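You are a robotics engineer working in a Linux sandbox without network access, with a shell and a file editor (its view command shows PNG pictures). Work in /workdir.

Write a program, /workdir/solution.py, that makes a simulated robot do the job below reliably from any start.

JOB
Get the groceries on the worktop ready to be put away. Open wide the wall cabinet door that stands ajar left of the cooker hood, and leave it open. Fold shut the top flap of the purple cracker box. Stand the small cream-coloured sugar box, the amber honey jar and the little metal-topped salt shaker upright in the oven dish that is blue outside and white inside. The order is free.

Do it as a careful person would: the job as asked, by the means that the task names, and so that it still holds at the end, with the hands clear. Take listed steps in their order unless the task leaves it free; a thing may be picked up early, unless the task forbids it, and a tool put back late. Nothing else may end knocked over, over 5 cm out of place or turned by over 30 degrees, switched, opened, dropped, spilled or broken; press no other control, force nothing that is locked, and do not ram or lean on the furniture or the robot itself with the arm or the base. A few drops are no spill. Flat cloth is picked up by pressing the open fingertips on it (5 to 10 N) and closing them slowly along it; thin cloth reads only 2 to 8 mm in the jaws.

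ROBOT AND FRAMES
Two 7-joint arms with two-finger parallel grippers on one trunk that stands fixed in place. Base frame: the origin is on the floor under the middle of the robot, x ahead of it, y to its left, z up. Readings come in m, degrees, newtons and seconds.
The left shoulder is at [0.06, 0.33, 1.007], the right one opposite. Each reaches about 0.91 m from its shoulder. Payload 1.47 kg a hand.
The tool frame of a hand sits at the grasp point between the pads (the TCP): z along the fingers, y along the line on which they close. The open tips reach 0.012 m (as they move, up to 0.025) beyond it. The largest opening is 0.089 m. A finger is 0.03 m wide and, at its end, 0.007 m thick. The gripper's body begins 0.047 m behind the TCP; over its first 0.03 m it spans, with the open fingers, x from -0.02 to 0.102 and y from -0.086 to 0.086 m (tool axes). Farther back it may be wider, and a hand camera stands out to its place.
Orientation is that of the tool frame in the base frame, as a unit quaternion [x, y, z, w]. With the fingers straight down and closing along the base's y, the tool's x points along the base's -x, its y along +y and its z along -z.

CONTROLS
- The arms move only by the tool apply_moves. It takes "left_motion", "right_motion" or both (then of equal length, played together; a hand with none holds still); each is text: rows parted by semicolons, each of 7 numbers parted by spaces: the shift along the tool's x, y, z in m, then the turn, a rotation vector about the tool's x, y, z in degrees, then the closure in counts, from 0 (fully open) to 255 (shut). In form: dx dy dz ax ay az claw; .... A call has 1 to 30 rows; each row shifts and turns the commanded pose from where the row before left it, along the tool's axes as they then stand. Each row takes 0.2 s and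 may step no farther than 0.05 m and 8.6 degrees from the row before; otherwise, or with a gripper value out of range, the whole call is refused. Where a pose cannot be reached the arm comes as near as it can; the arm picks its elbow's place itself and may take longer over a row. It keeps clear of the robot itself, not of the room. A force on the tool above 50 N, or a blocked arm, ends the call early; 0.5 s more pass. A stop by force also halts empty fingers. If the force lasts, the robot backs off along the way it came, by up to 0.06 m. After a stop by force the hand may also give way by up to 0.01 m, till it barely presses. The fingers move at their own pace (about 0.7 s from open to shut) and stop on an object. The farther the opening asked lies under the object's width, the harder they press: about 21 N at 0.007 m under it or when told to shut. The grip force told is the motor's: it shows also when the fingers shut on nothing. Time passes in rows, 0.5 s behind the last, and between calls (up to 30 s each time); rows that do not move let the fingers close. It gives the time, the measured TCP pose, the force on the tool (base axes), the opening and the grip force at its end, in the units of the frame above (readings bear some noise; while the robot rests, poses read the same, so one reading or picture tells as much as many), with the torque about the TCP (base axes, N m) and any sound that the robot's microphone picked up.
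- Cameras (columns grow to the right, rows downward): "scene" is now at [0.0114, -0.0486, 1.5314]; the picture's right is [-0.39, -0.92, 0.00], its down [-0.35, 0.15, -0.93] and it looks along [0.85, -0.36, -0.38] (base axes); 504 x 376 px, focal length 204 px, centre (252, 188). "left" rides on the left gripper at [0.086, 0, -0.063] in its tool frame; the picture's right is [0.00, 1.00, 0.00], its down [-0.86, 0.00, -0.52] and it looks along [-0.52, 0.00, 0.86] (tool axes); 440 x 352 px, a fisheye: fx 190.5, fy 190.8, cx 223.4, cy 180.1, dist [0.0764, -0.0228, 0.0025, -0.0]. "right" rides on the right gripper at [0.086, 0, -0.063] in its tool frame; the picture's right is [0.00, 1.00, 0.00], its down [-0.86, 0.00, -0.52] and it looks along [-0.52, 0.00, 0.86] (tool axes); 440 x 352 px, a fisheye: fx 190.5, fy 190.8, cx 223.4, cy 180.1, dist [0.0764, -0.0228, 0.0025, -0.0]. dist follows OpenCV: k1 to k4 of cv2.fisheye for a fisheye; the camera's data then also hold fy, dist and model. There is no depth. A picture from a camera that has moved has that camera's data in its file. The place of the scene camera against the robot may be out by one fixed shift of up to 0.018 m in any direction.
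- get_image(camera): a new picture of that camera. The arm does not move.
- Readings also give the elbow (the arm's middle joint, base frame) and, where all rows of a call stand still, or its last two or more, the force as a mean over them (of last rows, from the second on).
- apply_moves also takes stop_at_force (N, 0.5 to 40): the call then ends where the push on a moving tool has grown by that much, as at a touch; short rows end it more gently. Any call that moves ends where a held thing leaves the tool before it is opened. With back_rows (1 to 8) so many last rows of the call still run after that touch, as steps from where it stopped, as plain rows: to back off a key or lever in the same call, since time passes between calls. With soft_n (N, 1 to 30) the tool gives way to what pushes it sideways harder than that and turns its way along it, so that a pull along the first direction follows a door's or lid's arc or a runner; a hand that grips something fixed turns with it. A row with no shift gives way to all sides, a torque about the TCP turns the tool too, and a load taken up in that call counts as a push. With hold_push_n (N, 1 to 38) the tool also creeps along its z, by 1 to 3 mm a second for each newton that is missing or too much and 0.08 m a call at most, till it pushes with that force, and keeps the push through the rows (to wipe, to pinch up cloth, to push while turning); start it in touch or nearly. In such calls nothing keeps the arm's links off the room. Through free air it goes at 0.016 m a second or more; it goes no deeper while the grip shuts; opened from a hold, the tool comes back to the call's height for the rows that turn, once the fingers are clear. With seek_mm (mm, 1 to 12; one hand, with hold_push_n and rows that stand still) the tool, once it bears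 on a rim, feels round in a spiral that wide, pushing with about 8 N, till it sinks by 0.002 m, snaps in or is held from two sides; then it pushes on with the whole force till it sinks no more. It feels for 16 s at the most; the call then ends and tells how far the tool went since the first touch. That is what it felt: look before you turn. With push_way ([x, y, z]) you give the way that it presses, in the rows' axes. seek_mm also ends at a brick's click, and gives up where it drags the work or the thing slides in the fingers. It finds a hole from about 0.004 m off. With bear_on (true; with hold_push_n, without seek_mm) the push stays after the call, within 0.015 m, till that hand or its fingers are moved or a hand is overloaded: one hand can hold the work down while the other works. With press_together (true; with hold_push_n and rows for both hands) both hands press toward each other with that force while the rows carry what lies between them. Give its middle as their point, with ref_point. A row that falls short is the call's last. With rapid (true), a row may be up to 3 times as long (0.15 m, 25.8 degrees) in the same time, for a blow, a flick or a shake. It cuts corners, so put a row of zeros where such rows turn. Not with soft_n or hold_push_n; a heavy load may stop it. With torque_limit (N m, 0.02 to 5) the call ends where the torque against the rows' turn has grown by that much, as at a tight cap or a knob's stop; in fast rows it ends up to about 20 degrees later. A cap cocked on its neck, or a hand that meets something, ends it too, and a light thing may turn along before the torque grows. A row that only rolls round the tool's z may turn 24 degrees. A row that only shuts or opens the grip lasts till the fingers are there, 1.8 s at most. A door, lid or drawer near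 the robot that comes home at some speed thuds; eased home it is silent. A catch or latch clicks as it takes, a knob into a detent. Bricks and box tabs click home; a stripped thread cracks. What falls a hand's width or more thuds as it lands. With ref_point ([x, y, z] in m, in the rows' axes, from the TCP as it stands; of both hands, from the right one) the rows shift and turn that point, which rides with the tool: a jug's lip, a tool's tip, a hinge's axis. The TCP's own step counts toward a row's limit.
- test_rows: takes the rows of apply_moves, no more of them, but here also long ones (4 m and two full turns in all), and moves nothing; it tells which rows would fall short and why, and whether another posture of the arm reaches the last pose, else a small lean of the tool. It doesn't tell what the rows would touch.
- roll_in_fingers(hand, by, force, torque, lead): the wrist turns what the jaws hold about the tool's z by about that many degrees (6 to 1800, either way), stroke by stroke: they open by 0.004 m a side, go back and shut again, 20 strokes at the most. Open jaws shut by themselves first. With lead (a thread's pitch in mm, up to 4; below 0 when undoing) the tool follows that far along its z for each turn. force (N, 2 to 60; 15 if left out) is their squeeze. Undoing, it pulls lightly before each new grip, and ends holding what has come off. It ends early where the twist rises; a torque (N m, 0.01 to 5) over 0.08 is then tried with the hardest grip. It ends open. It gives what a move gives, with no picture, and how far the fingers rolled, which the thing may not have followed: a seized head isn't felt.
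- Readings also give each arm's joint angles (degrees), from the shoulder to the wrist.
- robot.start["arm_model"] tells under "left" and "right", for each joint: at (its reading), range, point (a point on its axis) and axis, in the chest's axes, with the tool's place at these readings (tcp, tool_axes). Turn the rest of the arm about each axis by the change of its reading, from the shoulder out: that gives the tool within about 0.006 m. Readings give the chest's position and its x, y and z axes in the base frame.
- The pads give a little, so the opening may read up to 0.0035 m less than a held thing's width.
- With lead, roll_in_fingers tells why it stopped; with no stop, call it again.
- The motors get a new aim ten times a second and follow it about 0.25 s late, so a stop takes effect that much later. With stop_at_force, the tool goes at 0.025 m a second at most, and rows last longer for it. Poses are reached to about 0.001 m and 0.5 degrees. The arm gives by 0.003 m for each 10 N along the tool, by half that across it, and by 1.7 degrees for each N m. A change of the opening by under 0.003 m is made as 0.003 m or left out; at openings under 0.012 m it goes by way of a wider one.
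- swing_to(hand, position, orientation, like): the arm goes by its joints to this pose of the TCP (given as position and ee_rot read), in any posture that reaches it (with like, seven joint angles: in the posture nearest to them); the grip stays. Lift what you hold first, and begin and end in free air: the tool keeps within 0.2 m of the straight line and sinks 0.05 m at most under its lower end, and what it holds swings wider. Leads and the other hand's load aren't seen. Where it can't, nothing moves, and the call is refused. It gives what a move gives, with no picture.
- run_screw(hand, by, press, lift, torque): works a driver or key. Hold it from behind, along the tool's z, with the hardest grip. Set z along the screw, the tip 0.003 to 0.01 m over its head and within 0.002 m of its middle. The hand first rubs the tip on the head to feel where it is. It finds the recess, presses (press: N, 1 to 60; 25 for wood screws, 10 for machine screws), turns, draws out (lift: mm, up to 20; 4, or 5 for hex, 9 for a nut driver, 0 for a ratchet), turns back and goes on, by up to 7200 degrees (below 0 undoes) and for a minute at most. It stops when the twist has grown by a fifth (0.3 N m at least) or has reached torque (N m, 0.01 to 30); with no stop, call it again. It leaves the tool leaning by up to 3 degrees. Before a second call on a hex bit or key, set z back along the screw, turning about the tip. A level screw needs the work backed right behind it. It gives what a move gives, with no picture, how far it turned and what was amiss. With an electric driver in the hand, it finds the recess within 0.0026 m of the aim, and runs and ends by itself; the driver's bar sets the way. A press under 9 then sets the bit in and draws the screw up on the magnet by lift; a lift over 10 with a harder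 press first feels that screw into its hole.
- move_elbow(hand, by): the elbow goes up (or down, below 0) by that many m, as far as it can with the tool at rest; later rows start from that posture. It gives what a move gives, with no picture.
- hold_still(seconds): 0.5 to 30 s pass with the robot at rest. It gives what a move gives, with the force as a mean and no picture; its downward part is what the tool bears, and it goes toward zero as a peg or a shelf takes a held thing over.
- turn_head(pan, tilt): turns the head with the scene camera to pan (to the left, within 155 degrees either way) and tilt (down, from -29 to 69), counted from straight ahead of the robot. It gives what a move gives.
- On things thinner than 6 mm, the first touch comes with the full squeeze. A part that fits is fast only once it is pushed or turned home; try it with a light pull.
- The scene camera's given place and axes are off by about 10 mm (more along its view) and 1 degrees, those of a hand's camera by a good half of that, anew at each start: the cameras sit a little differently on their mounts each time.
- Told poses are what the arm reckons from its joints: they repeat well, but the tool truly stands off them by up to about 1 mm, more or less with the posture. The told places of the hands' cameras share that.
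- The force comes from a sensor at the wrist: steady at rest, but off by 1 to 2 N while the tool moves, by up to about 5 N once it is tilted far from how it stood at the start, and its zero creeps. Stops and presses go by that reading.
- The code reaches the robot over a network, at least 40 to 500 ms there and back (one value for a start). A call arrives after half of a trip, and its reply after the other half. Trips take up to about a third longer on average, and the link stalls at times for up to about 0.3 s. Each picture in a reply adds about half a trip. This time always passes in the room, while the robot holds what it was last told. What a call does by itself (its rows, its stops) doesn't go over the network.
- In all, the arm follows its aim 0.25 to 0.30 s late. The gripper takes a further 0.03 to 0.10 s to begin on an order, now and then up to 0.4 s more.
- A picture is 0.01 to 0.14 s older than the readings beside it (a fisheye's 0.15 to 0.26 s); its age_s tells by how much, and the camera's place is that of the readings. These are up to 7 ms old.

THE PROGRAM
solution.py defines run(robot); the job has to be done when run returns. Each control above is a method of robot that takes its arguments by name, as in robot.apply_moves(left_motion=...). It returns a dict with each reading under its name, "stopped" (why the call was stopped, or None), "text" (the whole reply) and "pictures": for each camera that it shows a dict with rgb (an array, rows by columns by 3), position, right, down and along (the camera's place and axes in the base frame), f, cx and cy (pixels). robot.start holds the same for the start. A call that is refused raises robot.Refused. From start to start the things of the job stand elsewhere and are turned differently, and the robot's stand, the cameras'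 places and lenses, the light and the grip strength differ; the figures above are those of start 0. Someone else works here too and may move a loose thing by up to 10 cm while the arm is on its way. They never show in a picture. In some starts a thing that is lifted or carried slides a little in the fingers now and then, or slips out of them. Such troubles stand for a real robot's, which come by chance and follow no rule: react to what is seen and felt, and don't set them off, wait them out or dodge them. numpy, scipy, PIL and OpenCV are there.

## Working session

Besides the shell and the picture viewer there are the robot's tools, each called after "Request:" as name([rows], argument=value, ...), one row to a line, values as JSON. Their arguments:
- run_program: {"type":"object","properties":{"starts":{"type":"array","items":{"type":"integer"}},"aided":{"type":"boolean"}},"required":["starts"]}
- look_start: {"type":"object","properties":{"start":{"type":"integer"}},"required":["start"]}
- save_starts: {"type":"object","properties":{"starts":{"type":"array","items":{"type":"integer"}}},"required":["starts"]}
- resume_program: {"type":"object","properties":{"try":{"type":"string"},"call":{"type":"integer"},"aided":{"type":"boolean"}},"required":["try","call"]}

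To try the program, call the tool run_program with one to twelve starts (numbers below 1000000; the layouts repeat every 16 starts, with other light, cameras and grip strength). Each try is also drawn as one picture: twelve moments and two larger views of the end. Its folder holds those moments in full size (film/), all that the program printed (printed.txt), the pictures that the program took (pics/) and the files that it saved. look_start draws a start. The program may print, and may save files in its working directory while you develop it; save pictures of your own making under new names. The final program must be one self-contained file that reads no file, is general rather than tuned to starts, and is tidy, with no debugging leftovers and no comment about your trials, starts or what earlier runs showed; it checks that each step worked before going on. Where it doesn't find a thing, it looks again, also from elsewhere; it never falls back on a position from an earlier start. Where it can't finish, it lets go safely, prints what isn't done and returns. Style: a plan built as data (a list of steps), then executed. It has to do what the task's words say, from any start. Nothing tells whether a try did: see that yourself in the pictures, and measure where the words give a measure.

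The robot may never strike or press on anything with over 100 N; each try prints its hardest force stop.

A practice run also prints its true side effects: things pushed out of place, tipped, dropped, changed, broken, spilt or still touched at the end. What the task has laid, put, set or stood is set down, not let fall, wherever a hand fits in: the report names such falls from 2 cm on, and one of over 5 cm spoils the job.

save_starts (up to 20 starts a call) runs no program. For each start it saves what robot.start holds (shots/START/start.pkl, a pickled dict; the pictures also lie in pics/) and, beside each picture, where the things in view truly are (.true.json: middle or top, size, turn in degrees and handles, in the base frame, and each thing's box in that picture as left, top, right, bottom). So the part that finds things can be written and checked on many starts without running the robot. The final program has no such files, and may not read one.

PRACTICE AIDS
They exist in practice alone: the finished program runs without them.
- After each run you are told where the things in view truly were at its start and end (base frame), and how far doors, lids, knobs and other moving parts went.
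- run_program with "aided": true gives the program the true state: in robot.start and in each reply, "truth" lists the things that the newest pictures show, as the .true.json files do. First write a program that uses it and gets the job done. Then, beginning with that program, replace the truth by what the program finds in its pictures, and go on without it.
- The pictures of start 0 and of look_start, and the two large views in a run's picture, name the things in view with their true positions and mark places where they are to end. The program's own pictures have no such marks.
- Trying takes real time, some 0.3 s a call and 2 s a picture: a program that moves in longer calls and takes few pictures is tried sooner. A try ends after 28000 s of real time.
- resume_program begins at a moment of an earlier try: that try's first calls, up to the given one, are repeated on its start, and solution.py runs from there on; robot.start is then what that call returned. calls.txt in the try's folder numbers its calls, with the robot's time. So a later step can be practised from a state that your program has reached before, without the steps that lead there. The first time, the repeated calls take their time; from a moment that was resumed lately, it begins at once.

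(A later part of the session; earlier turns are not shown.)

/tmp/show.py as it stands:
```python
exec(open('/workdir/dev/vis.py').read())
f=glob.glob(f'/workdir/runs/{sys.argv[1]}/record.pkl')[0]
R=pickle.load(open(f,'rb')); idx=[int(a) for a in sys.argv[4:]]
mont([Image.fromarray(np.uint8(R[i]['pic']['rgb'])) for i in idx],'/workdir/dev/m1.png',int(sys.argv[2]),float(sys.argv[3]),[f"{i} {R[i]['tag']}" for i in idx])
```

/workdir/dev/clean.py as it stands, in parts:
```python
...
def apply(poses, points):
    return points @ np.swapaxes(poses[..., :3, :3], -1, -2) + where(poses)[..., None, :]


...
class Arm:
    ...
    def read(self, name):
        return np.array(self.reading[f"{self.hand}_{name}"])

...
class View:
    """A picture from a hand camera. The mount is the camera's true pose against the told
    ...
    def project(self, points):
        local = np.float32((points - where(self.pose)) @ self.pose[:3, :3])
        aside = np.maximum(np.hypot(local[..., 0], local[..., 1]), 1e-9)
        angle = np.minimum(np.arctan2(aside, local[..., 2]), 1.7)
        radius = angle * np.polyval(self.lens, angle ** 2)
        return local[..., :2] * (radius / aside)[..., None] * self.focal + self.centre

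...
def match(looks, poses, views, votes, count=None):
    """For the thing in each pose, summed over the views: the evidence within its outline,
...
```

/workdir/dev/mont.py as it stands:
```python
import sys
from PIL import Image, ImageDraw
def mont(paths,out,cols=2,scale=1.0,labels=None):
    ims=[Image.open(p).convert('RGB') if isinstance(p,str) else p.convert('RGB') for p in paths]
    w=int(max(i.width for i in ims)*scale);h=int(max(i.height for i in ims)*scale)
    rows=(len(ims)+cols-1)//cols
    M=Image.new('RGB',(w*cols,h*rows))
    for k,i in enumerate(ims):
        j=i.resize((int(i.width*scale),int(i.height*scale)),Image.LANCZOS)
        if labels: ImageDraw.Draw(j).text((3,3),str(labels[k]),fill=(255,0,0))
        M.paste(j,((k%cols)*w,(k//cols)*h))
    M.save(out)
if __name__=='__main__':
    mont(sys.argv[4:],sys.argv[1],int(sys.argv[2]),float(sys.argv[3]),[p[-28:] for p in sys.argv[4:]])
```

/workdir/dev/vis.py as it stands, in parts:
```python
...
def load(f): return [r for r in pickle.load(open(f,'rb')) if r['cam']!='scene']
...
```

Request:
run_program(starts=[108,109,110,111,112,113,114,115])

```text
start 108: the program ran to its end; ended at 360 s after 193 calls; force stops 0; side effects: none; picture: runs/018_start108/film.png
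truly, at the start (base frame, m): middle wall cabinet right door middle [0.628, -0.639, 1.846], turned to 29.0 degrees (shut 0.0, open 100.0); cracker box flap middle [0.612, 0.14, 1.158], turned to 59.9 degrees (shut 0.0, open 190.0); sugar box middle [0.648, -0.689, 1.0], turned -48.0 degrees; oven dish middle [0.754, -0.096, 0.945], turned -178.0 degrees; honey jar middle [0.546, -0.34, 0.963], turned -153.0 degrees; salt shaker middle [0.66, -0.433, 0.959], turned 141.0 degrees; lid middle [0.546, -0.34, 1.007], turned -153.0 degrees; cracker sleeve middle [0.6, 0.174, 1.019], turned -90.0 degrees; cracker box middle [0.6, 0.14, 1.02], turned -90.0 degrees; cracker sleeve middle [0.6, 0.106, 1.019], turned -70.0 degrees
truly, at the end (base frame, m): middle wall cabinet right door middle [0.528, -0.832, 1.846], turned to 100.0 degrees (shut 0.0, open 100.0); cracker box flap middle [0.595, 0.14, 1.125], turned to -0.0 degrees (shut 0.0, open 190.0); sugar box middle [0.716, -0.144, 1.006], turned 1.0 degrees; oven dish middle [0.754, -0.096, 0.945], turned -178.0 degrees; honey jar middle [0.824, -0.093, 0.969], turned -150.0 degrees; salt shaker middle [0.707, -0.068, 0.965], turned -168.0 degrees; sugar box flap middle [0.716, -0.148, 1.091], turned to -0.0 degrees (shut 0.0, open 190.0); cracker box middle [0.6, 0.14, 1.02], turned -90.0 degrees
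truly, parts that move: middle wall cabinet right door turns from 0 (shut) to 100 (open) degrees: 29 at the start, 29 to 100 on the way, 100 at the end; cracker box flap turns from 0 (shut) to 190 (open) degrees: 59.9 at the start, -0 to 59.9 on the way, -0 at the end; sugar box flap turns from 0 (shut) to 190 (open) degrees: -0 at the start, -0 to 0.2 on the way, -0 at the end; toaster browning dial turns from 0 (shut) to 250 (open) degrees: 100 at the start, 100 to 100 on the way, 100 at the end; wide top drawer slides from 0 (shut) to 480 (open) mm: 0 at the start, 0 to 0 on the way, 0 at the end; front left burner knob turns from 0 (shut) to 160 (open) degrees: 0 at the start, 0 to 0 on the way, 0 at the end; back left burner knob turns from 0 (shut) to 160 (open) degrees: 0 at the start, 0 to 0 on the way, 0 at the end; middle wall cabinet left door turns from 0 (shut) to 94 (open) degrees: 0 at the start, 0 to 0 on the way, 0 at the end

start 109: the program ran to its end; ended at 365 s after 190 calls; force stops 0; side effects: none; picture: runs/018_start109/film.png
truly, at the start (base frame, m): middle wall cabinet right door middle [0.628, -0.539, 1.846], turned to 29.0 degrees (shut 0.0, open 100.0); cracker box flap middle [0.612, 0.24, 1.158], turned to 59.9 degrees (shut 0.0, open 190.0); sugar box middle [0.708, -0.216, 1.0], turned -167.0 degrees; oven dish middle [0.673, -0.042, 0.945], turned -177.0 degrees; honey jar middle [0.574, -0.226, 0.963], turned -166.0 degrees; salt shaker middle [0.664, -0.374, 0.959], turned -108.0 degrees; lid middle [0.574, -0.226, 1.007], turned -166.0 degrees; cracker sleeve middle [0.6, 0.274, 1.019], turned -90.0 degrees; cracker box middle [0.6, 0.24, 1.02], turned -90.0 degrees; cracker sleeve middle [0.6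, 0.206, 1.019], turned -70.0 degrees; sugar box flap middle [0.707, -0.212, 1.085], turned to -0.0 degrees (shut 0.0, open 190.0)
truly, at the end (base frame, m): middle wall cabinet right door middle [0.528, -0.732, 1.846], turned to 100.0 degrees (shut 0.0, open 100.0); cracker box flap middle [0.595, 0.24, 1.125], turned to -0.0 degrees (shut 0.0, open 190.0); sugar box middle [0.729, -0.085, 1.006], turned -174.0 degrees; oven dish middle [0.673, -0.042, 0.945], turned -177.0 degrees; honey jar middle [0.614, -0.046, 0.969], turned 146.0 degrees; salt shaker middle [0.723, -0.01, 0.965], turned -82.0 degrees; lid middle [0.614, -0.046, 1.013], turned 146.0 degrees; sugar box flap middle [0.729, -0.082, 1.091], turned to -0.0 degrees (shut 0.0, open 190.0); cracker box middle [0.6, 0.24, 1.02], turned -90.0 degrees
truly, parts that move: middle wall cabinet right door turns from 0 (shut) to 100 (open) degrees: 29 at the start, 29 to 100 on the way, 100 at the end; cracker box flap turns from 0 (shut) to 190 (open) degrees: 59.9 at the start, -0 to 59.9 on the way, -0 at the end; sugar box flap turns from 0 (shut) to 190 (open) degrees: -0 at the start, -0 to 0.3 on the way, -0 at the end; front left burner knob turns from 0 (shut) to 160 (open) degrees: 0 at the start, 0 to 0 on the way, 0 at the end; back left burner knob turns from 0 (shut) to 160 (open) degrees: 0 at the start, 0 to 0 on the way, 0 at the end; wide top drawer slides from 0 (shut) to 480 (open) mm: 0 at the start, 0 to 0 on the way, 0 at the end; middle wall cabinet left door turns from 0 (shut) to 94 (open) degrees: 0 at the start, 0 to 0 on the way, 0 at the end

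start 110: the program ran to its end; ended at 354 s after 191 calls; force stops 0; side effects: none; picture: runs/018_start110/film.png
truly, at the start (base frame, m): middle wall cabinet right door middle [0.478, -0.689, 1.846], turned to 29.0 degrees (shut 0.0, open 100.0); cracker box flap middle [0.462, 0.09, 1.158], turned to 59.9 degrees (shut 0.0, open 190.0); sugar box middle [0.343, -0.539, 1.0], turned 158.0 degrees; oven dish middle [0.665, -0.145, 0.945], turned 169.0 degrees; honey jar middle [0.375, -0.37, 0.963], turned -57.0 degrees; salt shaker middle [0.794, -0.329, 0.959], turned -46.0 degrees; lid middle [0.375, -0.37, 1.007], turned -57.0 degrees; sugar box flap middle [0.344, -0.535, 1.085], turned to -0.0 degrees (shut 0.0, open 190.0); cracker sleeve middle [0.45, 0.124, 1.019], turned -90.0 degrees; cracker box middle [0.45, 0.09, 1.02], turned -90.0 degrees; cracker sleeve middle [0.45, 0.056, 1.019], turned -70.0 degrees
truly, at the end (base frame, m): middle wall cabinet right door middle [0.378, -0.882, 1.846], turned to 100.0 degrees (shut 0.0, open 100.0); cracker box flap middle [0.445, 0.09, 1.125], turned to -0.0 degrees (shut 0.0, open 190.0); sugar box middle [0.611, -0.177, 1.006], turned 166.0 degrees; oven dish middle [0.665, -0.145, 0.945], turned 169.0 degrees; honey jar middle [0.733, -0.154, 0.969], turned -29.0 degrees; salt shaker middle [0.642, -0.107, 0.965], turned 35.0 degrees; sugar box flap middle [0.612, -0.173, 1.091], turned to -0.0 degrees (shut 0.0, open 190.0); cracker box middle [0.45, 0.09, 1.02], turned -90.0 degrees
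truly, parts that move: middle wall cabinet right door turns from 0 (shut) to 100 (open) degrees: 29 at the start, 29 to 100 on the way, 100 at the end; cracker box flap turns from 0 (shut) to 190 (open) degrees: 59.9 at the start, -0 to 59.9 on the way, -0 at the end; sugar box flap turns from 0 (shut) to 190 (open) degrees: -0 at the start, -0 to 0.1 on the way, -0 at the end; toaster browning dial turns from 0 (shut) to 250 (open) degrees: 100 at the start, 100 to 100 on the way, 100 at the end; toaster lever slides from 0 (shut) to 76 (open) mm: -0 at the start, -0 to -0 on the way, -0 at the end; wide top drawer slides from 0 (shut) to 480 (open) mm: 0 at the start, 0 to 0 on the way, 0 at the end; front left burner knob turns from 0 (shut) to 160 (open) degrees: 0 at the start, 0 to 0 on the way, 0 at the end; middle wall cabinet left door turns from 0 (shut) to 94 (open) degrees: 0 at the start, 0 to 0 on the way, 0 at the end

start 111: the program ran to its end; ended at 410 s after 216 calls; force stops 0; side effects: none; picture: runs/018_start111/film.png
truly, at the start (base frame, m): middle wall cabinet right door middle [0.578, -0.589, 1.846], turned to 29.0 degrees (shut 0.0, open 100.0); cracker box flap middle [0.562, 0.19, 1.158], turned to 59.9 degrees (shut 0.0, open 190.0); sugar box middle [0.704, -0.321, 1.0], turned 173.0 degrees; oven dish middle [0.668, -0.065, 0.945], turned -172.0 degrees; honey jar middle [0.543, -0.271, 0.963], turned -150.0 degrees; salt shaker middle [0.715, -0.49, 0.959], turned 125.0 degrees; lid middle [0.543, -0.271, 1.007], turned -150.0 degrees; cracker sleeve middle [0.55, 0.224, 1.019], turned -90.0 degrees; cracker box middle [0.55, 0.19, 1.02], turned -90.0 degrees; cracker sleeve middle [0.55, 0.156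, 1.019], turned -70.0 degrees; sugar box flap middle [0.704, -0.317, 1.085], turned to -0.0 degrees (shut 0.0, open 190.0)
truly, at the end (base frame, m): middle wall cabinet right door middle [0.478, -0.782, 1.846], turned to 100.0 degrees (shut 0.0, open 100.0); cracker box flap middle [0.545, 0.19, 1.125], turned to -0.0 degrees (shut 0.0, open 190.0); sugar box middle [0.628, -0.11, 1.006], turned -174.0 degrees; oven dish middle [0.668, -0.065, 0.945], turned -172.0 degrees; honey jar middle [0.731, -0.049, 0.969], turned 173.0 degrees; salt shaker middle [0.617, -0.036, 0.965], turned 168.0 degrees; sugar box flap middle [0.627, -0.106, 1.091], turned to -0.0 degrees (shut 0.0, open 190.0); cracker box middle [0.55, 0.19, 1.02], turned -90.0 degrees; lid middle [0.731, -0.049, 1.013], turned 173.0 degrees
truly, parts that move: middle wall cabinet right door turns from 0 (shut) to 100 (open) degrees: 29 at the start, 29 to 100 on the way, 100 at the end; cracker box flap turns from 0 (shut) to 190 (open) degrees: 59.9 at the start, -0 to 59.9 on the way, -0 at the end; sugar box flap turns from 0 (shut) to 190 (open) degrees: -0 at the start, -0 to 0.1 on the way, -0 at the end; front left burner knob turns from 0 (shut) to 160 (open) degrees: 0 at the start, 0 to 0 on the way, 0 at the end; toaster browning dial turns from 0 (shut) to 250 (open) degrees: 100 at the start, 100 to 100 on the way, 100 at the end; toaster lever slides from 0 (shut) to 76 (open) mm: -0 at the start, -0 to -0 on the way, -0 at the end; wide top drawer slides from 0 (shut) to 480 (open) mm: 0 at the start, 0 to 0 on the way, 0 at the end; middle wall cabinet left door turns from 0 (shut) to 94 (open) degrees: 0 at the start, 0 to 0 on the way, 0 at the end

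start 112: the program ran to its end; ended at 406 s after 188 calls; force stops 0; side effects: none; picture: runs/018_start112/film.png
truly, at the start (base frame, m): middle wall cabinet right door middle [0.578, -0.589, 1.846], turned to 29.0 degrees (shut 0.0, open 100.0); cracker box flap middle [0.562, 0.19, 1.158], turned to 59.9 degrees (shut 0.0, open 190.0); sugar box middle [0.544, -0.578, 1.0], turned 44.0 degrees; oven dish middle [0.699, -0.085, 0.945], turned -6.0 degrees; honey jar middle [0.482, -0.318, 0.963], turned -100.0 degrees; salt shaker middle [0.799, -0.45, 0.959], turned 148.0 degrees; lid middle [0.482, -0.318, 1.007], turned -100.0 degrees; cracker sleeve middle [0.55, 0.224, 1.019], turned -90.0 degrees; cracker box middle [0.55, 0.19, 1.02], turned -90.0 degrees; cracker sleeve middle [0.55, 0.156, 1.019], turned -70.0 degrees; sugar box flap middle [0.547, -0.581, 1.085], turned to -0.0 degrees (shut 0.0, open 190.0)
truly, at the end (base frame, m): middle wall cabinet right door middle [0.478, -0.782, 1.846], turned to 100.0 degrees (shut 0.0, open 100.0); cracker box flap middle [0.545, 0.19, 1.125], turned to -0.0 degrees (shut 0.0, open 190.0); sugar box middle [0.647, -0.122, 1.006], turned -11.0 degrees; oven dish middle [0.699, -0.085, 0.945], turned -6.0 degrees; honey jar middle [0.768, -0.09, 0.969], turned -81.0 degrees; salt shaker middle [0.674, -0.05, 0.965], turned -158.0 degrees; sugar box flap middle [0.647, -0.126, 1.091], turned to -0.0 degrees (shut 0.0, open 190.0); cracker box middle [0.55, 0.19, 1.02], turned -90.0 degrees
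truly, parts that move: middle wall cabinet right door turns from 0 (shut) to 100 (open) degrees: 29 at the start, 29 to 100 on the way, 100 at the end; cracker box flap turns from 0 (shut) to 190 (open) degrees: 59.9 at the start, -0 to 59.9 on the way, -0 at the end; sugar box flap turns from 0 (shut) to 190 (open) degrees: -0 at the start, -0 to -0 on the way, -0 at the end; front left burner knob turns from 0 (shut) to 160 (open) degrees: 0 at the start, 0 to 0 on the way, 0 at the end; toaster browning dial turns from 0 (shut) to 250 (open) degrees: 100 at the start, 100 to 100 on the way, 100 at the end; toaster lever slides from 0 (shut) to 76 (open) mm: -0 at the start, -0 to -0 on the way, -0 at the end; wide top drawer slides from 0 (shut) to 480 (open) mm: 0 at the start, 0 to 0 on the way, 0 at the end; back left burner knob turns from 0 (shut) to 160 (open) degrees: 0 at the start, 0 to 0 on the way, 0 at the end

start 113: the program ran to its end; ended at 400 s after 188 calls; force stops 0; side effects: none; picture: runs/018_start113/film.png
truly, at the start (base frame, m): middle wall cabinet right door middle [0.578, -0.639, 1.846], turned to 29.0 degrees (shut 0.0, open 100.0); cracker box flap middle [0.562, 0.14, 1.158], turned to 59.9 degrees (shut 0.0, open 190.0); sugar box middle [0.503, -0.502, 1.0], turned 23.0 degrees; oven dish middle [0.642, -0.11, 0.945], turned 168.0 degrees; honey jar middle [0.545, -0.332, 0.963], turned -159.0 degrees; salt shaker middle [0.712, -0.455, 0.959], turned -179.0 degrees; sugar box flap middle [0.505, -0.506, 1.085], turned to -0.0 degrees (shut 0.0, open 190.0); lid middle [0.545, -0.332, 1.007], turned -159.0 degrees; cracker sleeve middle [0.55, 0.174, 1.019], turned -90.0 degrees; cracker box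 middle [0.55, 0.14, 1.02], turned -90.0 degrees; cracker sleeve middle [0.55, 0.106, 1.019], turned -70.0 degrees
truly, at the end (base frame, m): middle wall cabinet right door middle [0.478, -0.832, 1.846], turned to 100.0 degrees (shut 0.0, open 100.0); cracker box flap middle [0.545, 0.14, 1.125], turned to -0.0 degrees (shut 0.0, open 190.0); sugar box middle [0.59, -0.146, 1.006], turned -11.0 degrees; oven dish middle [0.642, -0.11, 0.945], turned 168.0 degrees; honey jar middle [0.707, -0.125, 0.969], turned -127.0 degrees; salt shaker middle [0.603, -0.072, 0.965], turned -110.0 degrees; sugar box flap middle [0.589, -0.15, 1.091], turned to -0.0 degrees (shut 0.0, open 190.0); cracker box middle [0.55, 0.14, 1.02], turned -90.0 degrees; lid middle [0.707, -0.125, 1.013], turned -127.0 degrees
truly, parts that move: middle wall cabinet right door turns from 0 (shut) to 100 (open) degrees: 29 at the start, 29 to 100 on the way, 100 at the end; cracker box flap turns from 0 (shut) to 190 (open) degrees: 59.9 at the start, -0 to 59.9 on the way, -0 at the end; sugar box flap turns from 0 (shut) to 190 (open) degrees: -0 at the start, -0 to 0.1 on the way, -0 at the end; front left burner knob turns from 0 (shut) to 160 (open) degrees: 0 at the start, 0 to 0 on the way, 0 at the end; toaster browning dial turns from 0 (shut) to 250 (open) degrees: 100 at the start, 100 to 100 on the way, 100 at the end; toaster lever slides from 0 (shut) to 76 (open) mm: -0 at the start, -0 to -0 on the way, -0 at the end; wide top drawer slides from 0 (shut) to 480 (open) mm: 0 at the start, 0 to 0 on the way, 0 at the end; middle wall cabinet left door turns from 0 (shut) to 94 (open) degrees: 0 at the start, 0 to 0 on the way, 0 at the end

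start 114: the program ran to its end; ended at 352 s after 189 calls; force stops 0; side effects: none; picture: runs/018_start114/film.png
truly, at the start (base frame, m): middle wall cabinet right door middle [0.528, -0.539, 1.846], turned to 29.0 degrees (shut 0.0, open 100.0); cracker box flap middle [0.512, 0.24, 1.158], turned to 59.9 degrees (shut 0.0, open 190.0); sugar box middle [0.48, -0.387, 1.0], turned 17.0 degrees; oven dish middle [0.584, 0.02, 0.945], turned 178.0 degrees; honey jar middle [0.43, -0.202, 0.963], turned -148.0 degrees; salt shaker middle [0.834, -0.159, 0.959], turned -134.0 degrees; sugar box flap middle [0.481, -0.391, 1.085], turned to -0.0 degrees (shut 0.0, open 190.0); lid middle [0.43, -0.202, 1.007], turned -148.0 degrees; cracker sleeve middle [0.5, 0.274, 1.019], turned -90.0 degrees; cracker box middle [0.5, 0.24, 1.02], turned -90.0 degrees; cracker sleeve middle [0.5, 0.206, 1.019], turned -70.0 degrees
truly, at the end (base frame, m): middle wall cabinet right door middle [0.428, -0.732, 1.846], turned to 100.0 degrees (shut 0.0, open 100.0); cracker box flap middle [0.495, 0.24, 1.125], turned to -0.0 degrees (shut 0.0, open 190.0); sugar box middle [0.627, -0.027, 1.006], turned -2.0 degrees; oven dish middle [0.584, 0.02, 0.945], turned 178.0 degrees; honey jar middle [0.54, 0.04, 0.969], turned -128.0 degrees; salt shaker middle [0.652, 0.047, 0.965], turned -113.0 degrees; sugar box flap middle [0.626, -0.031, 1.091], turned to -0.0 degrees (shut 0.0, open 190.0); lid middle [0.54, 0.04, 1.013], turned -128.0 degrees; cracker box middle [0.5, 0.24, 1.02], turned -90.0 degrees
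truly, parts that move: middle wall cabinet right door turns from 0 (shut) to 100 (open) degrees: 29 at the start, 29 to 100 on the way, 100 at the end; cracker box flap turns from 0 (shut) to 190 (open) degrees: 59.9 at the start, -0 to 59.9 on the way, -0 at the end; sugar box flap turns from 0 (shut) to 190 (open) degrees: -0 at the start, -0 to 5 on the way, -0 at the end; front left burner knob turns from 0 (shut) to 160 (open) degrees: 0 at the start, 0 to 0 on the way, 0 at the end; back left burner knob turns from 0 (shut) to 160 (open) degrees: 0 at the start, 0 to 0 on the way, 0 at the end; toaster browning dial turns from 0 (shut) to 250 (open) degrees: 100 at the start, 100 to 100 on the way, 100 at the end; wide top drawer slides from 0 (shut) to 480 (open) mm: 0 at the start, 0 to 0 on the way, 0 at the end; middle wall cabinet left door turns from 0 (shut) to 94 (open) degrees: 0 at the start, 0 to 0 on the way, 0 at the end

start 115: the program ran to its end; ended at 368 s after 187 calls; force stops 0; side effects: none; picture: runs/018_start115/film.png
truly, at the start (base frame, m): middle wall cabinet right door middle [0.528, -0.589, 1.846], turned to 29.0 degrees (shut 0.0, open 100.0); cracker box flap middle [0.512, 0.19, 1.158], turned to 59.9 degrees (shut 0.0, open 190.0); sugar box middle [0.562, -0.462, 1.0], turned -145.0 degrees; oven dish middle [0.607, -0.075, 0.945], turned -9.0 degrees; honey jar middle [0.445, -0.35, 0.963], turned 31.0 degrees; salt shaker middle [0.585, -0.321, 0.959], turned -151.0 degrees; lid middle [0.445, -0.35, 1.007], turned 31.0 degrees; cracker sleeve middle [0.5, 0.224, 1.019], turned -90.0 degrees; sugar box flap middle [0.56, -0.459, 1.085], turned to -0.0 degrees (shut 0.0, open 190.0); cracker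 box middle [0.5, 0.19, 1.02], turned -90.0 degrees; cracker sleeve middle [0.5, 0.156, 1.019], turned -70.0 degrees
truly, at the end (base frame, m): middle wall cabinet right door middle [0.428, -0.782, 1.846], turned to 100.0 degrees (shut 0.0, open 100.0); cracker box flap middle [0.495, 0.19, 1.125], turned to -0.0 degrees (shut 0.0, open 190.0); sugar box middle [0.556, -0.109, 1.006], turned 174.0 degrees; oven dish middle [0.607, -0.075, 0.945], turned -9.0 degrees; honey jar middle [0.676, -0.081, 0.969], turned 53.0 degrees; salt shaker middle [0.567, -0.036, 0.965], turned -106.0 degrees; sugar box flap middle [0.557, -0.106, 1.091], turned to -0.0 degrees (shut 0.0, open 190.0); cracker box middle [0.5, 0.19, 1.02], turned -90.0 degrees; lid middle [0.676, -0.081, 1.013], turned 53.0 degrees
truly, parts that move: middle wall cabinet right door turns from 0 (shut) to 100 (open) degrees: 29 at the start, 29 to 100 on the way, 100 at the end; cracker box flap turns from 0 (shut) to 190 (open) degrees: 59.9 at the start, -0 to 59.9 on the way, -0 at the end; sugar box flap turns from 0 (shut) to 190 (open) degrees: -0 at the start, -0 to -0 on the way, -0 at the end; front left burner knob turns from 0 (shut) to 160 (open) degrees: 0 at the start, 0 to 0 on the way, 0 at the end; toaster browning dial turns from 0 (shut) to 250 (open) degrees: 100 at the start, 100 to 100 on the way, 100 at the end; toaster lever slides from 0 (shut) to 76 (open) mm: -0 at the start, -0 to -0 on the way, -0 at the end; wide top drawer slides from 0 (shut) to 480 (open) mm: 0 at the start, 0 to 0 on the way, 0 at the end; middle wall cabinet left door turns from 0 (shut) to 94 (open) degrees: 0 at the start, 0 to 0 on the way, 0 at the end
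```

```bash
cd /workdir; for d in runs/018_*; do echo "$(basename $d) plans $(grep -c ^PLAN $d/log.txt) surveys $(grep -c 'search.*oven' $d/log.txt) $(grep -i 'setback\|NOT DONE\|SWING\|END' $d/log.txt | cut -c1-150 | tr '\n' ' ')"; done; for s in 111 112 113; do echo == $s; grep -B3 "search.*oven" runs/018_start$s/log.txt | cut -c1-100 | sed -n '5,9p'; done; sed -n '1,400p' runs/018_start112/calls.txt | awk '{d=$2-p; p=$2; if (d>7) print $0, d}'
```

```text
018_start108 plans 3 surveys 2 END sim 360s cpu 35s 
018_start109 plans 3 surveys 2 END sim 364s cpu 40s 
018_start110 plans 3 surveys 2 END sim 353s cpu 37s 
018_start111 plans 4 surveys 3 END sim 409s cpu 49s 
018_start112 plans 3 surveys 2 END sim 406s cpu 36s 
018_start113 plans 3 surveys 2 END sim 399s cpu 37s 
018_start114 plans 3 surveys 2 END sim 352s cpu 36s 
018_start115 plans 3 surveys 2 END sim 367s cpu 37s 
== 111
--
  assess[14] cracker box q0.82 s0.1 
  assess[14] sugar box   q0.44 s0.7 
  locate[14] sugar box   [ 0.7   -0.327] q0.60 s0.7 x0.786 
  search[22] oven dish   [ 0.666 -0.057] q0.93 s4.8 x5.375 
== 112
--
  door[30] 29.5 0.52 true None
    345s apply_moves stopped in row 17 (right hand): the force on the tool changed by as much as was
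  door[32] 99.0 0.40 true None
  search[40] oven dish   [ 0.702 -0.083] q0.89 s2.5 x2.587 
== 113
--
  door[30] 29.0 0.52 true None
    341s apply_moves stopped in row 15 (right hand): the force on the tool changed by as much as was
  door[32] 99.5 0.43 true None
  search[40] oven dish   [ 0.646 -0.111] q0.89 s2.4 x2.897 
26 60.1 s apply_moves 14
68 145.6 s apply_moves 7.5
```

View /workdir/runs/018_start111/film.png

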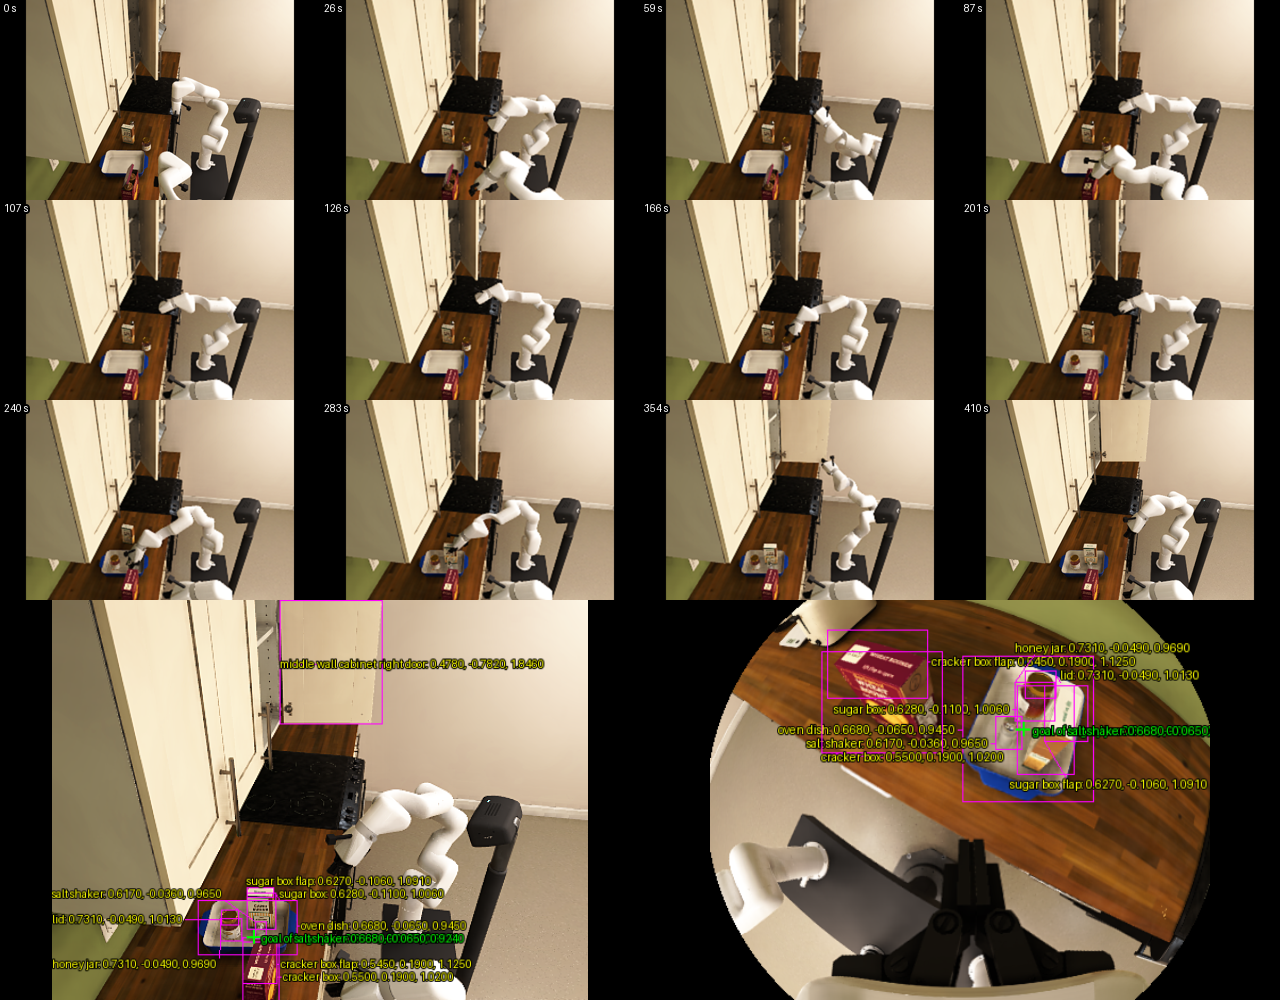

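```bash
cd /workdir; cat > /tmp/mv.py <<'E'
import re,glob,json,sys,numpy as np
def lay(s):
    d={}
    for c in('scene','left','right'):
        for t in json.load(open(f'/workdir/shots/{s}/pics/000_{c}.true.json'))['things']: d[t['name']]=t['centre']
    return d
for f in sorted(glob.glob('/workdir/runs/%s*/log.txt'%sys.argv[1])):
    s=int(f.split('start')[1].split('/')[0]); T=lay(s%16); seen={}; out=[]
    txt=open(f).read()
    for l in txt.split('\n'):
        m=re.match(r'  search\[\d+\] (\w+ \w+) +\[ *([-\d.]+) +([-\d.]+) *\] q',l)
        if m and m[1] not in seen: seen[m[1]]=np.linalg.norm(np.array([float(m[2]),float(m[3])])-T[m[1]][:2])*1000
    print(f.split('/')[3],' '.join('%s %.0f'%(k[:3],v) for k,v in seen.items()),'| plans',txt.count('\nPLAN'),'surveys',len(re.findall('search.*oven',txt)),'|',' / '.join(l.split(': ',1)[-1][:70] if l[0]=='S' else l[:60] for l in txt.split('\n') if re.match('Setback|NOT DONE|SWING|Traceback',l)))
E
python3 /tmp/mv.py 01[1248] | cut -c1-200
```

```text
011_start20  | plans 4 surveys 0 | the right arm was stopped: stopped in row 4 (right hand): the held thi
011_start21  | plans 3 surveys 0 | 
011_start23  | plans 4 surveys 0 | the oven dish has been moved.
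011_start27  | plans 4 surveys 0 | the right arm was stopped: stopped in row 9 (right hand): the held thi
011_start28  | plans 4 surveys 0 | the sugar box has been moved.
011_start29  | plans 9 surveys 0 | the oven dish has been moved. / the oven dish has been moved. / the oven dish has been moved. / the oven dish has been moved. / the oven dish has been moved. / the o
012_start32  | plans 20 surveys 0 | the honey jar is no longer where it was. / the honey jar is no longer where it was. / the honey jar is no longer where it was. / the honey jar is no longer where it
012_start33  | plans 3 surveys 0 | 
012_start34  | plans 9 surveys 0 | the honey jar is no longer where it was. / the honey jar is no longer where it was. / the honey jar is no longer where it was. / the honey jar is no longer where it 
012_start35  | plans 18 surveys 0 | the honey jar is no longer where it was. / the honey jar is no longer where it was. / the honey jar is no longer where it was. / the honey jar is no longer where it
012_start40  | plans 3 surveys 0 | 
012_start41  | plans 3 surveys 0 | 
012_start47  | plans 3 surveys 0 | 
014_start100 ove 3 cra 1 sug 1 hon 1 sal 2 | plans 3 surveys 2 | 
014_start101 ove 2 cra 4 sug 3 hon 3 sal 3 | plans 4 surveys 2 | the right arm was stopped: stopped in row 11 (right hand): the held th / the right arm was stopped: stopped in row 8 (right hand): the 
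014_start102 ove 1 cra 1 sug 5 hon 1 sal 4 | plans 3 surveys 2 | 
014_start103 ove 3 cra 6 sug 2 hon 2 sal 4 | plans 4 surveys 3 | the salt shaker has slipped from the fingers.
014_start104 ove 4 cra 2 sug 2 hon 3 sal 3 | plans 3 surveys 2 | 
014_start105 ove 3 cra 4 sug 1 hon 3 sal 3 | plans 4 surveys 3 | 
014_start106 ove 1 cra 3 sug 4 hon 2 sal 4 | plans 3 surveys 2 | 
014_start107 ove 7 cra 1 sug 6 hon 1 sal 3 | plans 4 surveys 3 | 
018_start108 ove 4 cra 4 sug 2 hon 1 sal 2 | plans 3 surveys 2 | 
018_start109 ove 5 cra 4 sug 5 hon 2 sal 4 | plans 3 surveys 2 | 
018_start110 ove 3 cra 1 sug 1 hon 2 sal 1 | plans 3 surveys 2 | 
018_start111 ove 9 cra 1 sug 11 hon 11 sal 10 | plans 4 surveys 3 | 
018_start112 ove 3 cra 4 sug 3 hon 1 sal 2 | plans 3 surveys 2 | 
018_start113 ove 3 cra 2 sug 2 hon 3 sal 2 | plans 3 surveys 2 | 
018_start114 ove 2 cra 3 sug 1 hon 1 sal 1 | plans 3 surveys 2 | 
018_start115 ove 3 cra 2 sug 1 hon 0 sal 4 | plans 3 surveys 2 | 
```

```bash
cd /workdir; grep -v "LYING\|grip\|s0.0" runs/018_start111/log.txt | cut -c1-100 | head -36; python3 /tmp/show.py 018_start111 3 1 0 1 2 3 14 23
```

```text
  mount [-5.963  1.164  3.188] [ 0.011 -0.674 -0.024]
  cabinet (array([ 0.66 , -0.744,  1.467]), np.float64(0.4)) None
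  mount [-8.039 -5.675 -3.601] [-0.019  1.077 -0.389]
  search[6] oven dish   [ 0.665 -0.056] q0.91 s4.0 x3.560 
  search[6] cracker box [0.549 0.191] q0.77 s2.6 x2.537 
  flap 60 true None
  search[6] sugar box   [ 0.7   -0.311] q0.77 s4.0 x1.815 
  search[6] honey jar   [ 0.539 -0.261] q0.64 s3.7 x1.410 
  search[6] salt shaker [ 0.712 -0.48 ] q0.80 s4.0 x1.046 
  door[8] 26.0 0.58 true None
  locate[10] cracker box [0.548 0.189] q0.60 s1.5 x1.879 
    90s apply_moves stopped in row 11 (left hand): the force on the tool changed by as much as was a
  search[13] cracker box [0.541 0.192] q0.57 s2.6 x1.833 
  flap 0 true None
PLAN 108s honey jar cost 0.02 tilt 35 heading 45 -> 8
  locate[14] honey jar   [ 0.539 -0.264] q0.57 s1.0 x1.857 
  assess[14] oven dish   q0.94 s0.8 
  locate[14] oven dish   [ 0.661 -0.059] q0.92 s0.8 x1.985 
  assess[14] cracker box q0.82 s0.1 
  assess[14] sugar box   q0.44 s0.7 
  locate[14] sugar box   [ 0.7   -0.327] q0.60 s0.7 x0.786 
  search[22] oven dish   [ 0.666 -0.057] q0.93 s4.8 x5.375 
  search[22] cracker box [0.548 0.192] q0.93 s2.7 x2.412 
  flap 0 true None
  search[22] sugar box   [ 0.702 -0.312] q0.79 s5.0 x2.457 
  search[22] honey jar   [ 0.541 -0.263] q0.64 s4.4 x1.694 
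  search[22] salt shaker [ 0.713 -0.48 ] q0.80 s5.0 x1.321 
PLAN 158s honey jar cost 0.02 tilt 35 heading 45 -> 8
  locate[23] honey jar   [ 0.537 -0.268] q0.58 s1.0 x1.890 
  locate[24] honey jar   [ 0.539 -0.265] q0.48 s1.0 x2.794 
  assess[25] oven dish   q0.87 s0.3 
  locate[25] oven dish   [ 0.663 -0.056] q0.92 s0.3 x2.052 
    191s apply_moves stopped in row 7 (right hand): the force on the tool changed by as much as was 
  assess[27] honey jar   q0.67 s2.0 
PLAN 206s salt shaker cost 0.05 tilt 35 heading -0 -> 43
  locate[28] salt shaker [ 0.712 -0.482] q0.79 s1.0 x1.101 
```

View /workdir/dev/m1.png

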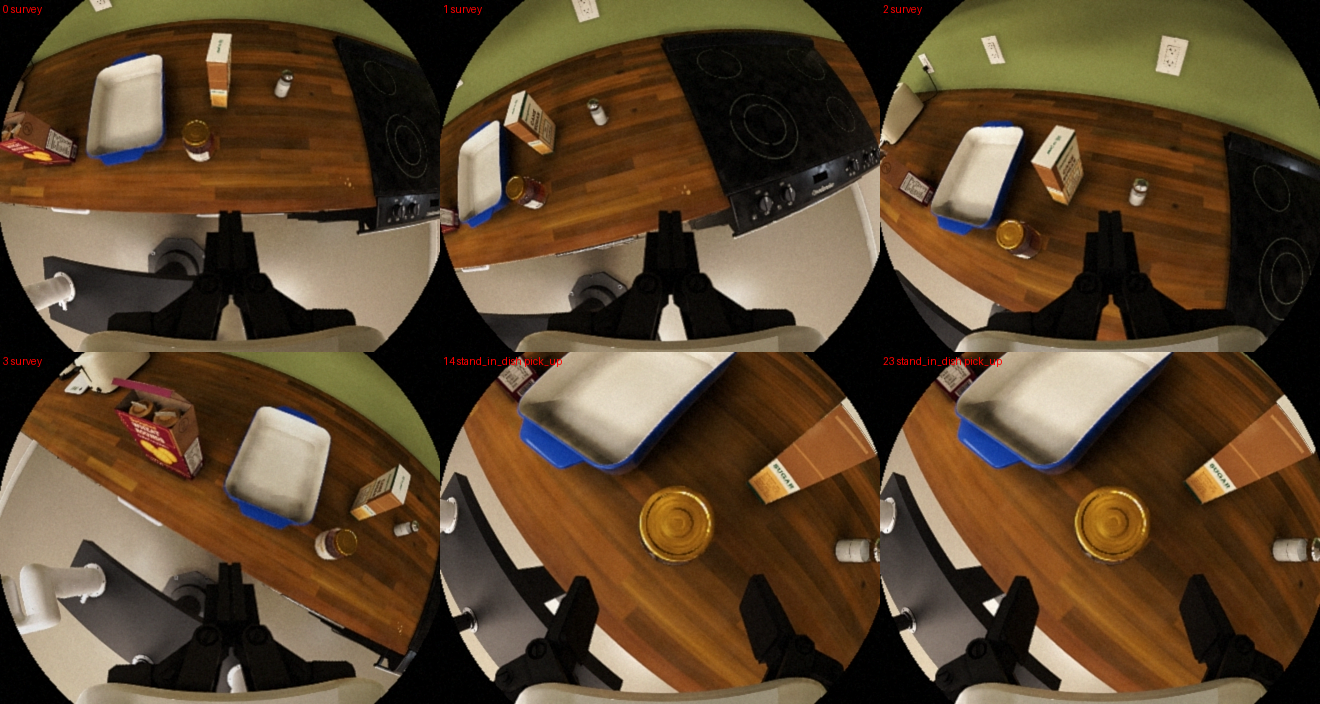

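```bash
cd /workdir/dev; cat > /tmp/fg.py <<'E'
import sys,glob,pickle,json,numpy as np,cv2,re
sys.path.insert(0,'/workdir/dev'); import clean as S
from mont import mont
from PIL import Image
np.set_printoptions(precision=1,suppress=True,linewidth=200)
data={}
for f in sorted(glob.glob('/workdir/runs/01[1-48]*/record.pkl')):
    R=pickle.load(open(f,'rb')); name=f.split('/')[3]
    first=R[:7]
    for r in first: r.pop('alltruth'); r.pop('truth')
    data[name]=dict(recs=first,mounts={r['cam']:r['mount'] for r in R if r['mount'] is not None})
pickle.dump(data,open('/tmp/first.pkl','wb'))
ims=[];labs=[]
for name in list(data)[::3]:
  for cam in ('right','left'):
    recs=[r for r in data[name]['recs'] if r['cam']==cam]
    v=S.View(recs[0]['pic'],data[name]['mounts'][cam],recs[0]['tool'],recs[0]['balls'])
    mx=np.max([r['pic']['rgb'] for r in recs],axis=0)
    im=cv2.resize(np.uint8(255*(mx/255.)**.6),None,fx=3,fy=3,interpolation=cv2.INTER_CUBIC)
    for p in [(0.015,0,.025),(0.015,.007,.01),(0.015,-.007,.01),(0.015,0,0),(0,0,.025)]:
        x,y=(v.project(S.apply(recs[0]['tool'],np.array([p])))[0]+.5)*3; cv2.circle(im,(int(x),int(y)),2,(255,0,0),-1)
    ims.append(Image.fromarray(im[570:810,570:770])); labs.append(name[4:]+cam[0])
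mont(ims,'/workdir/dev/m1.png',6,1,labs)
E
python3 /tmp/fg.py
```

```text
(no output)
```

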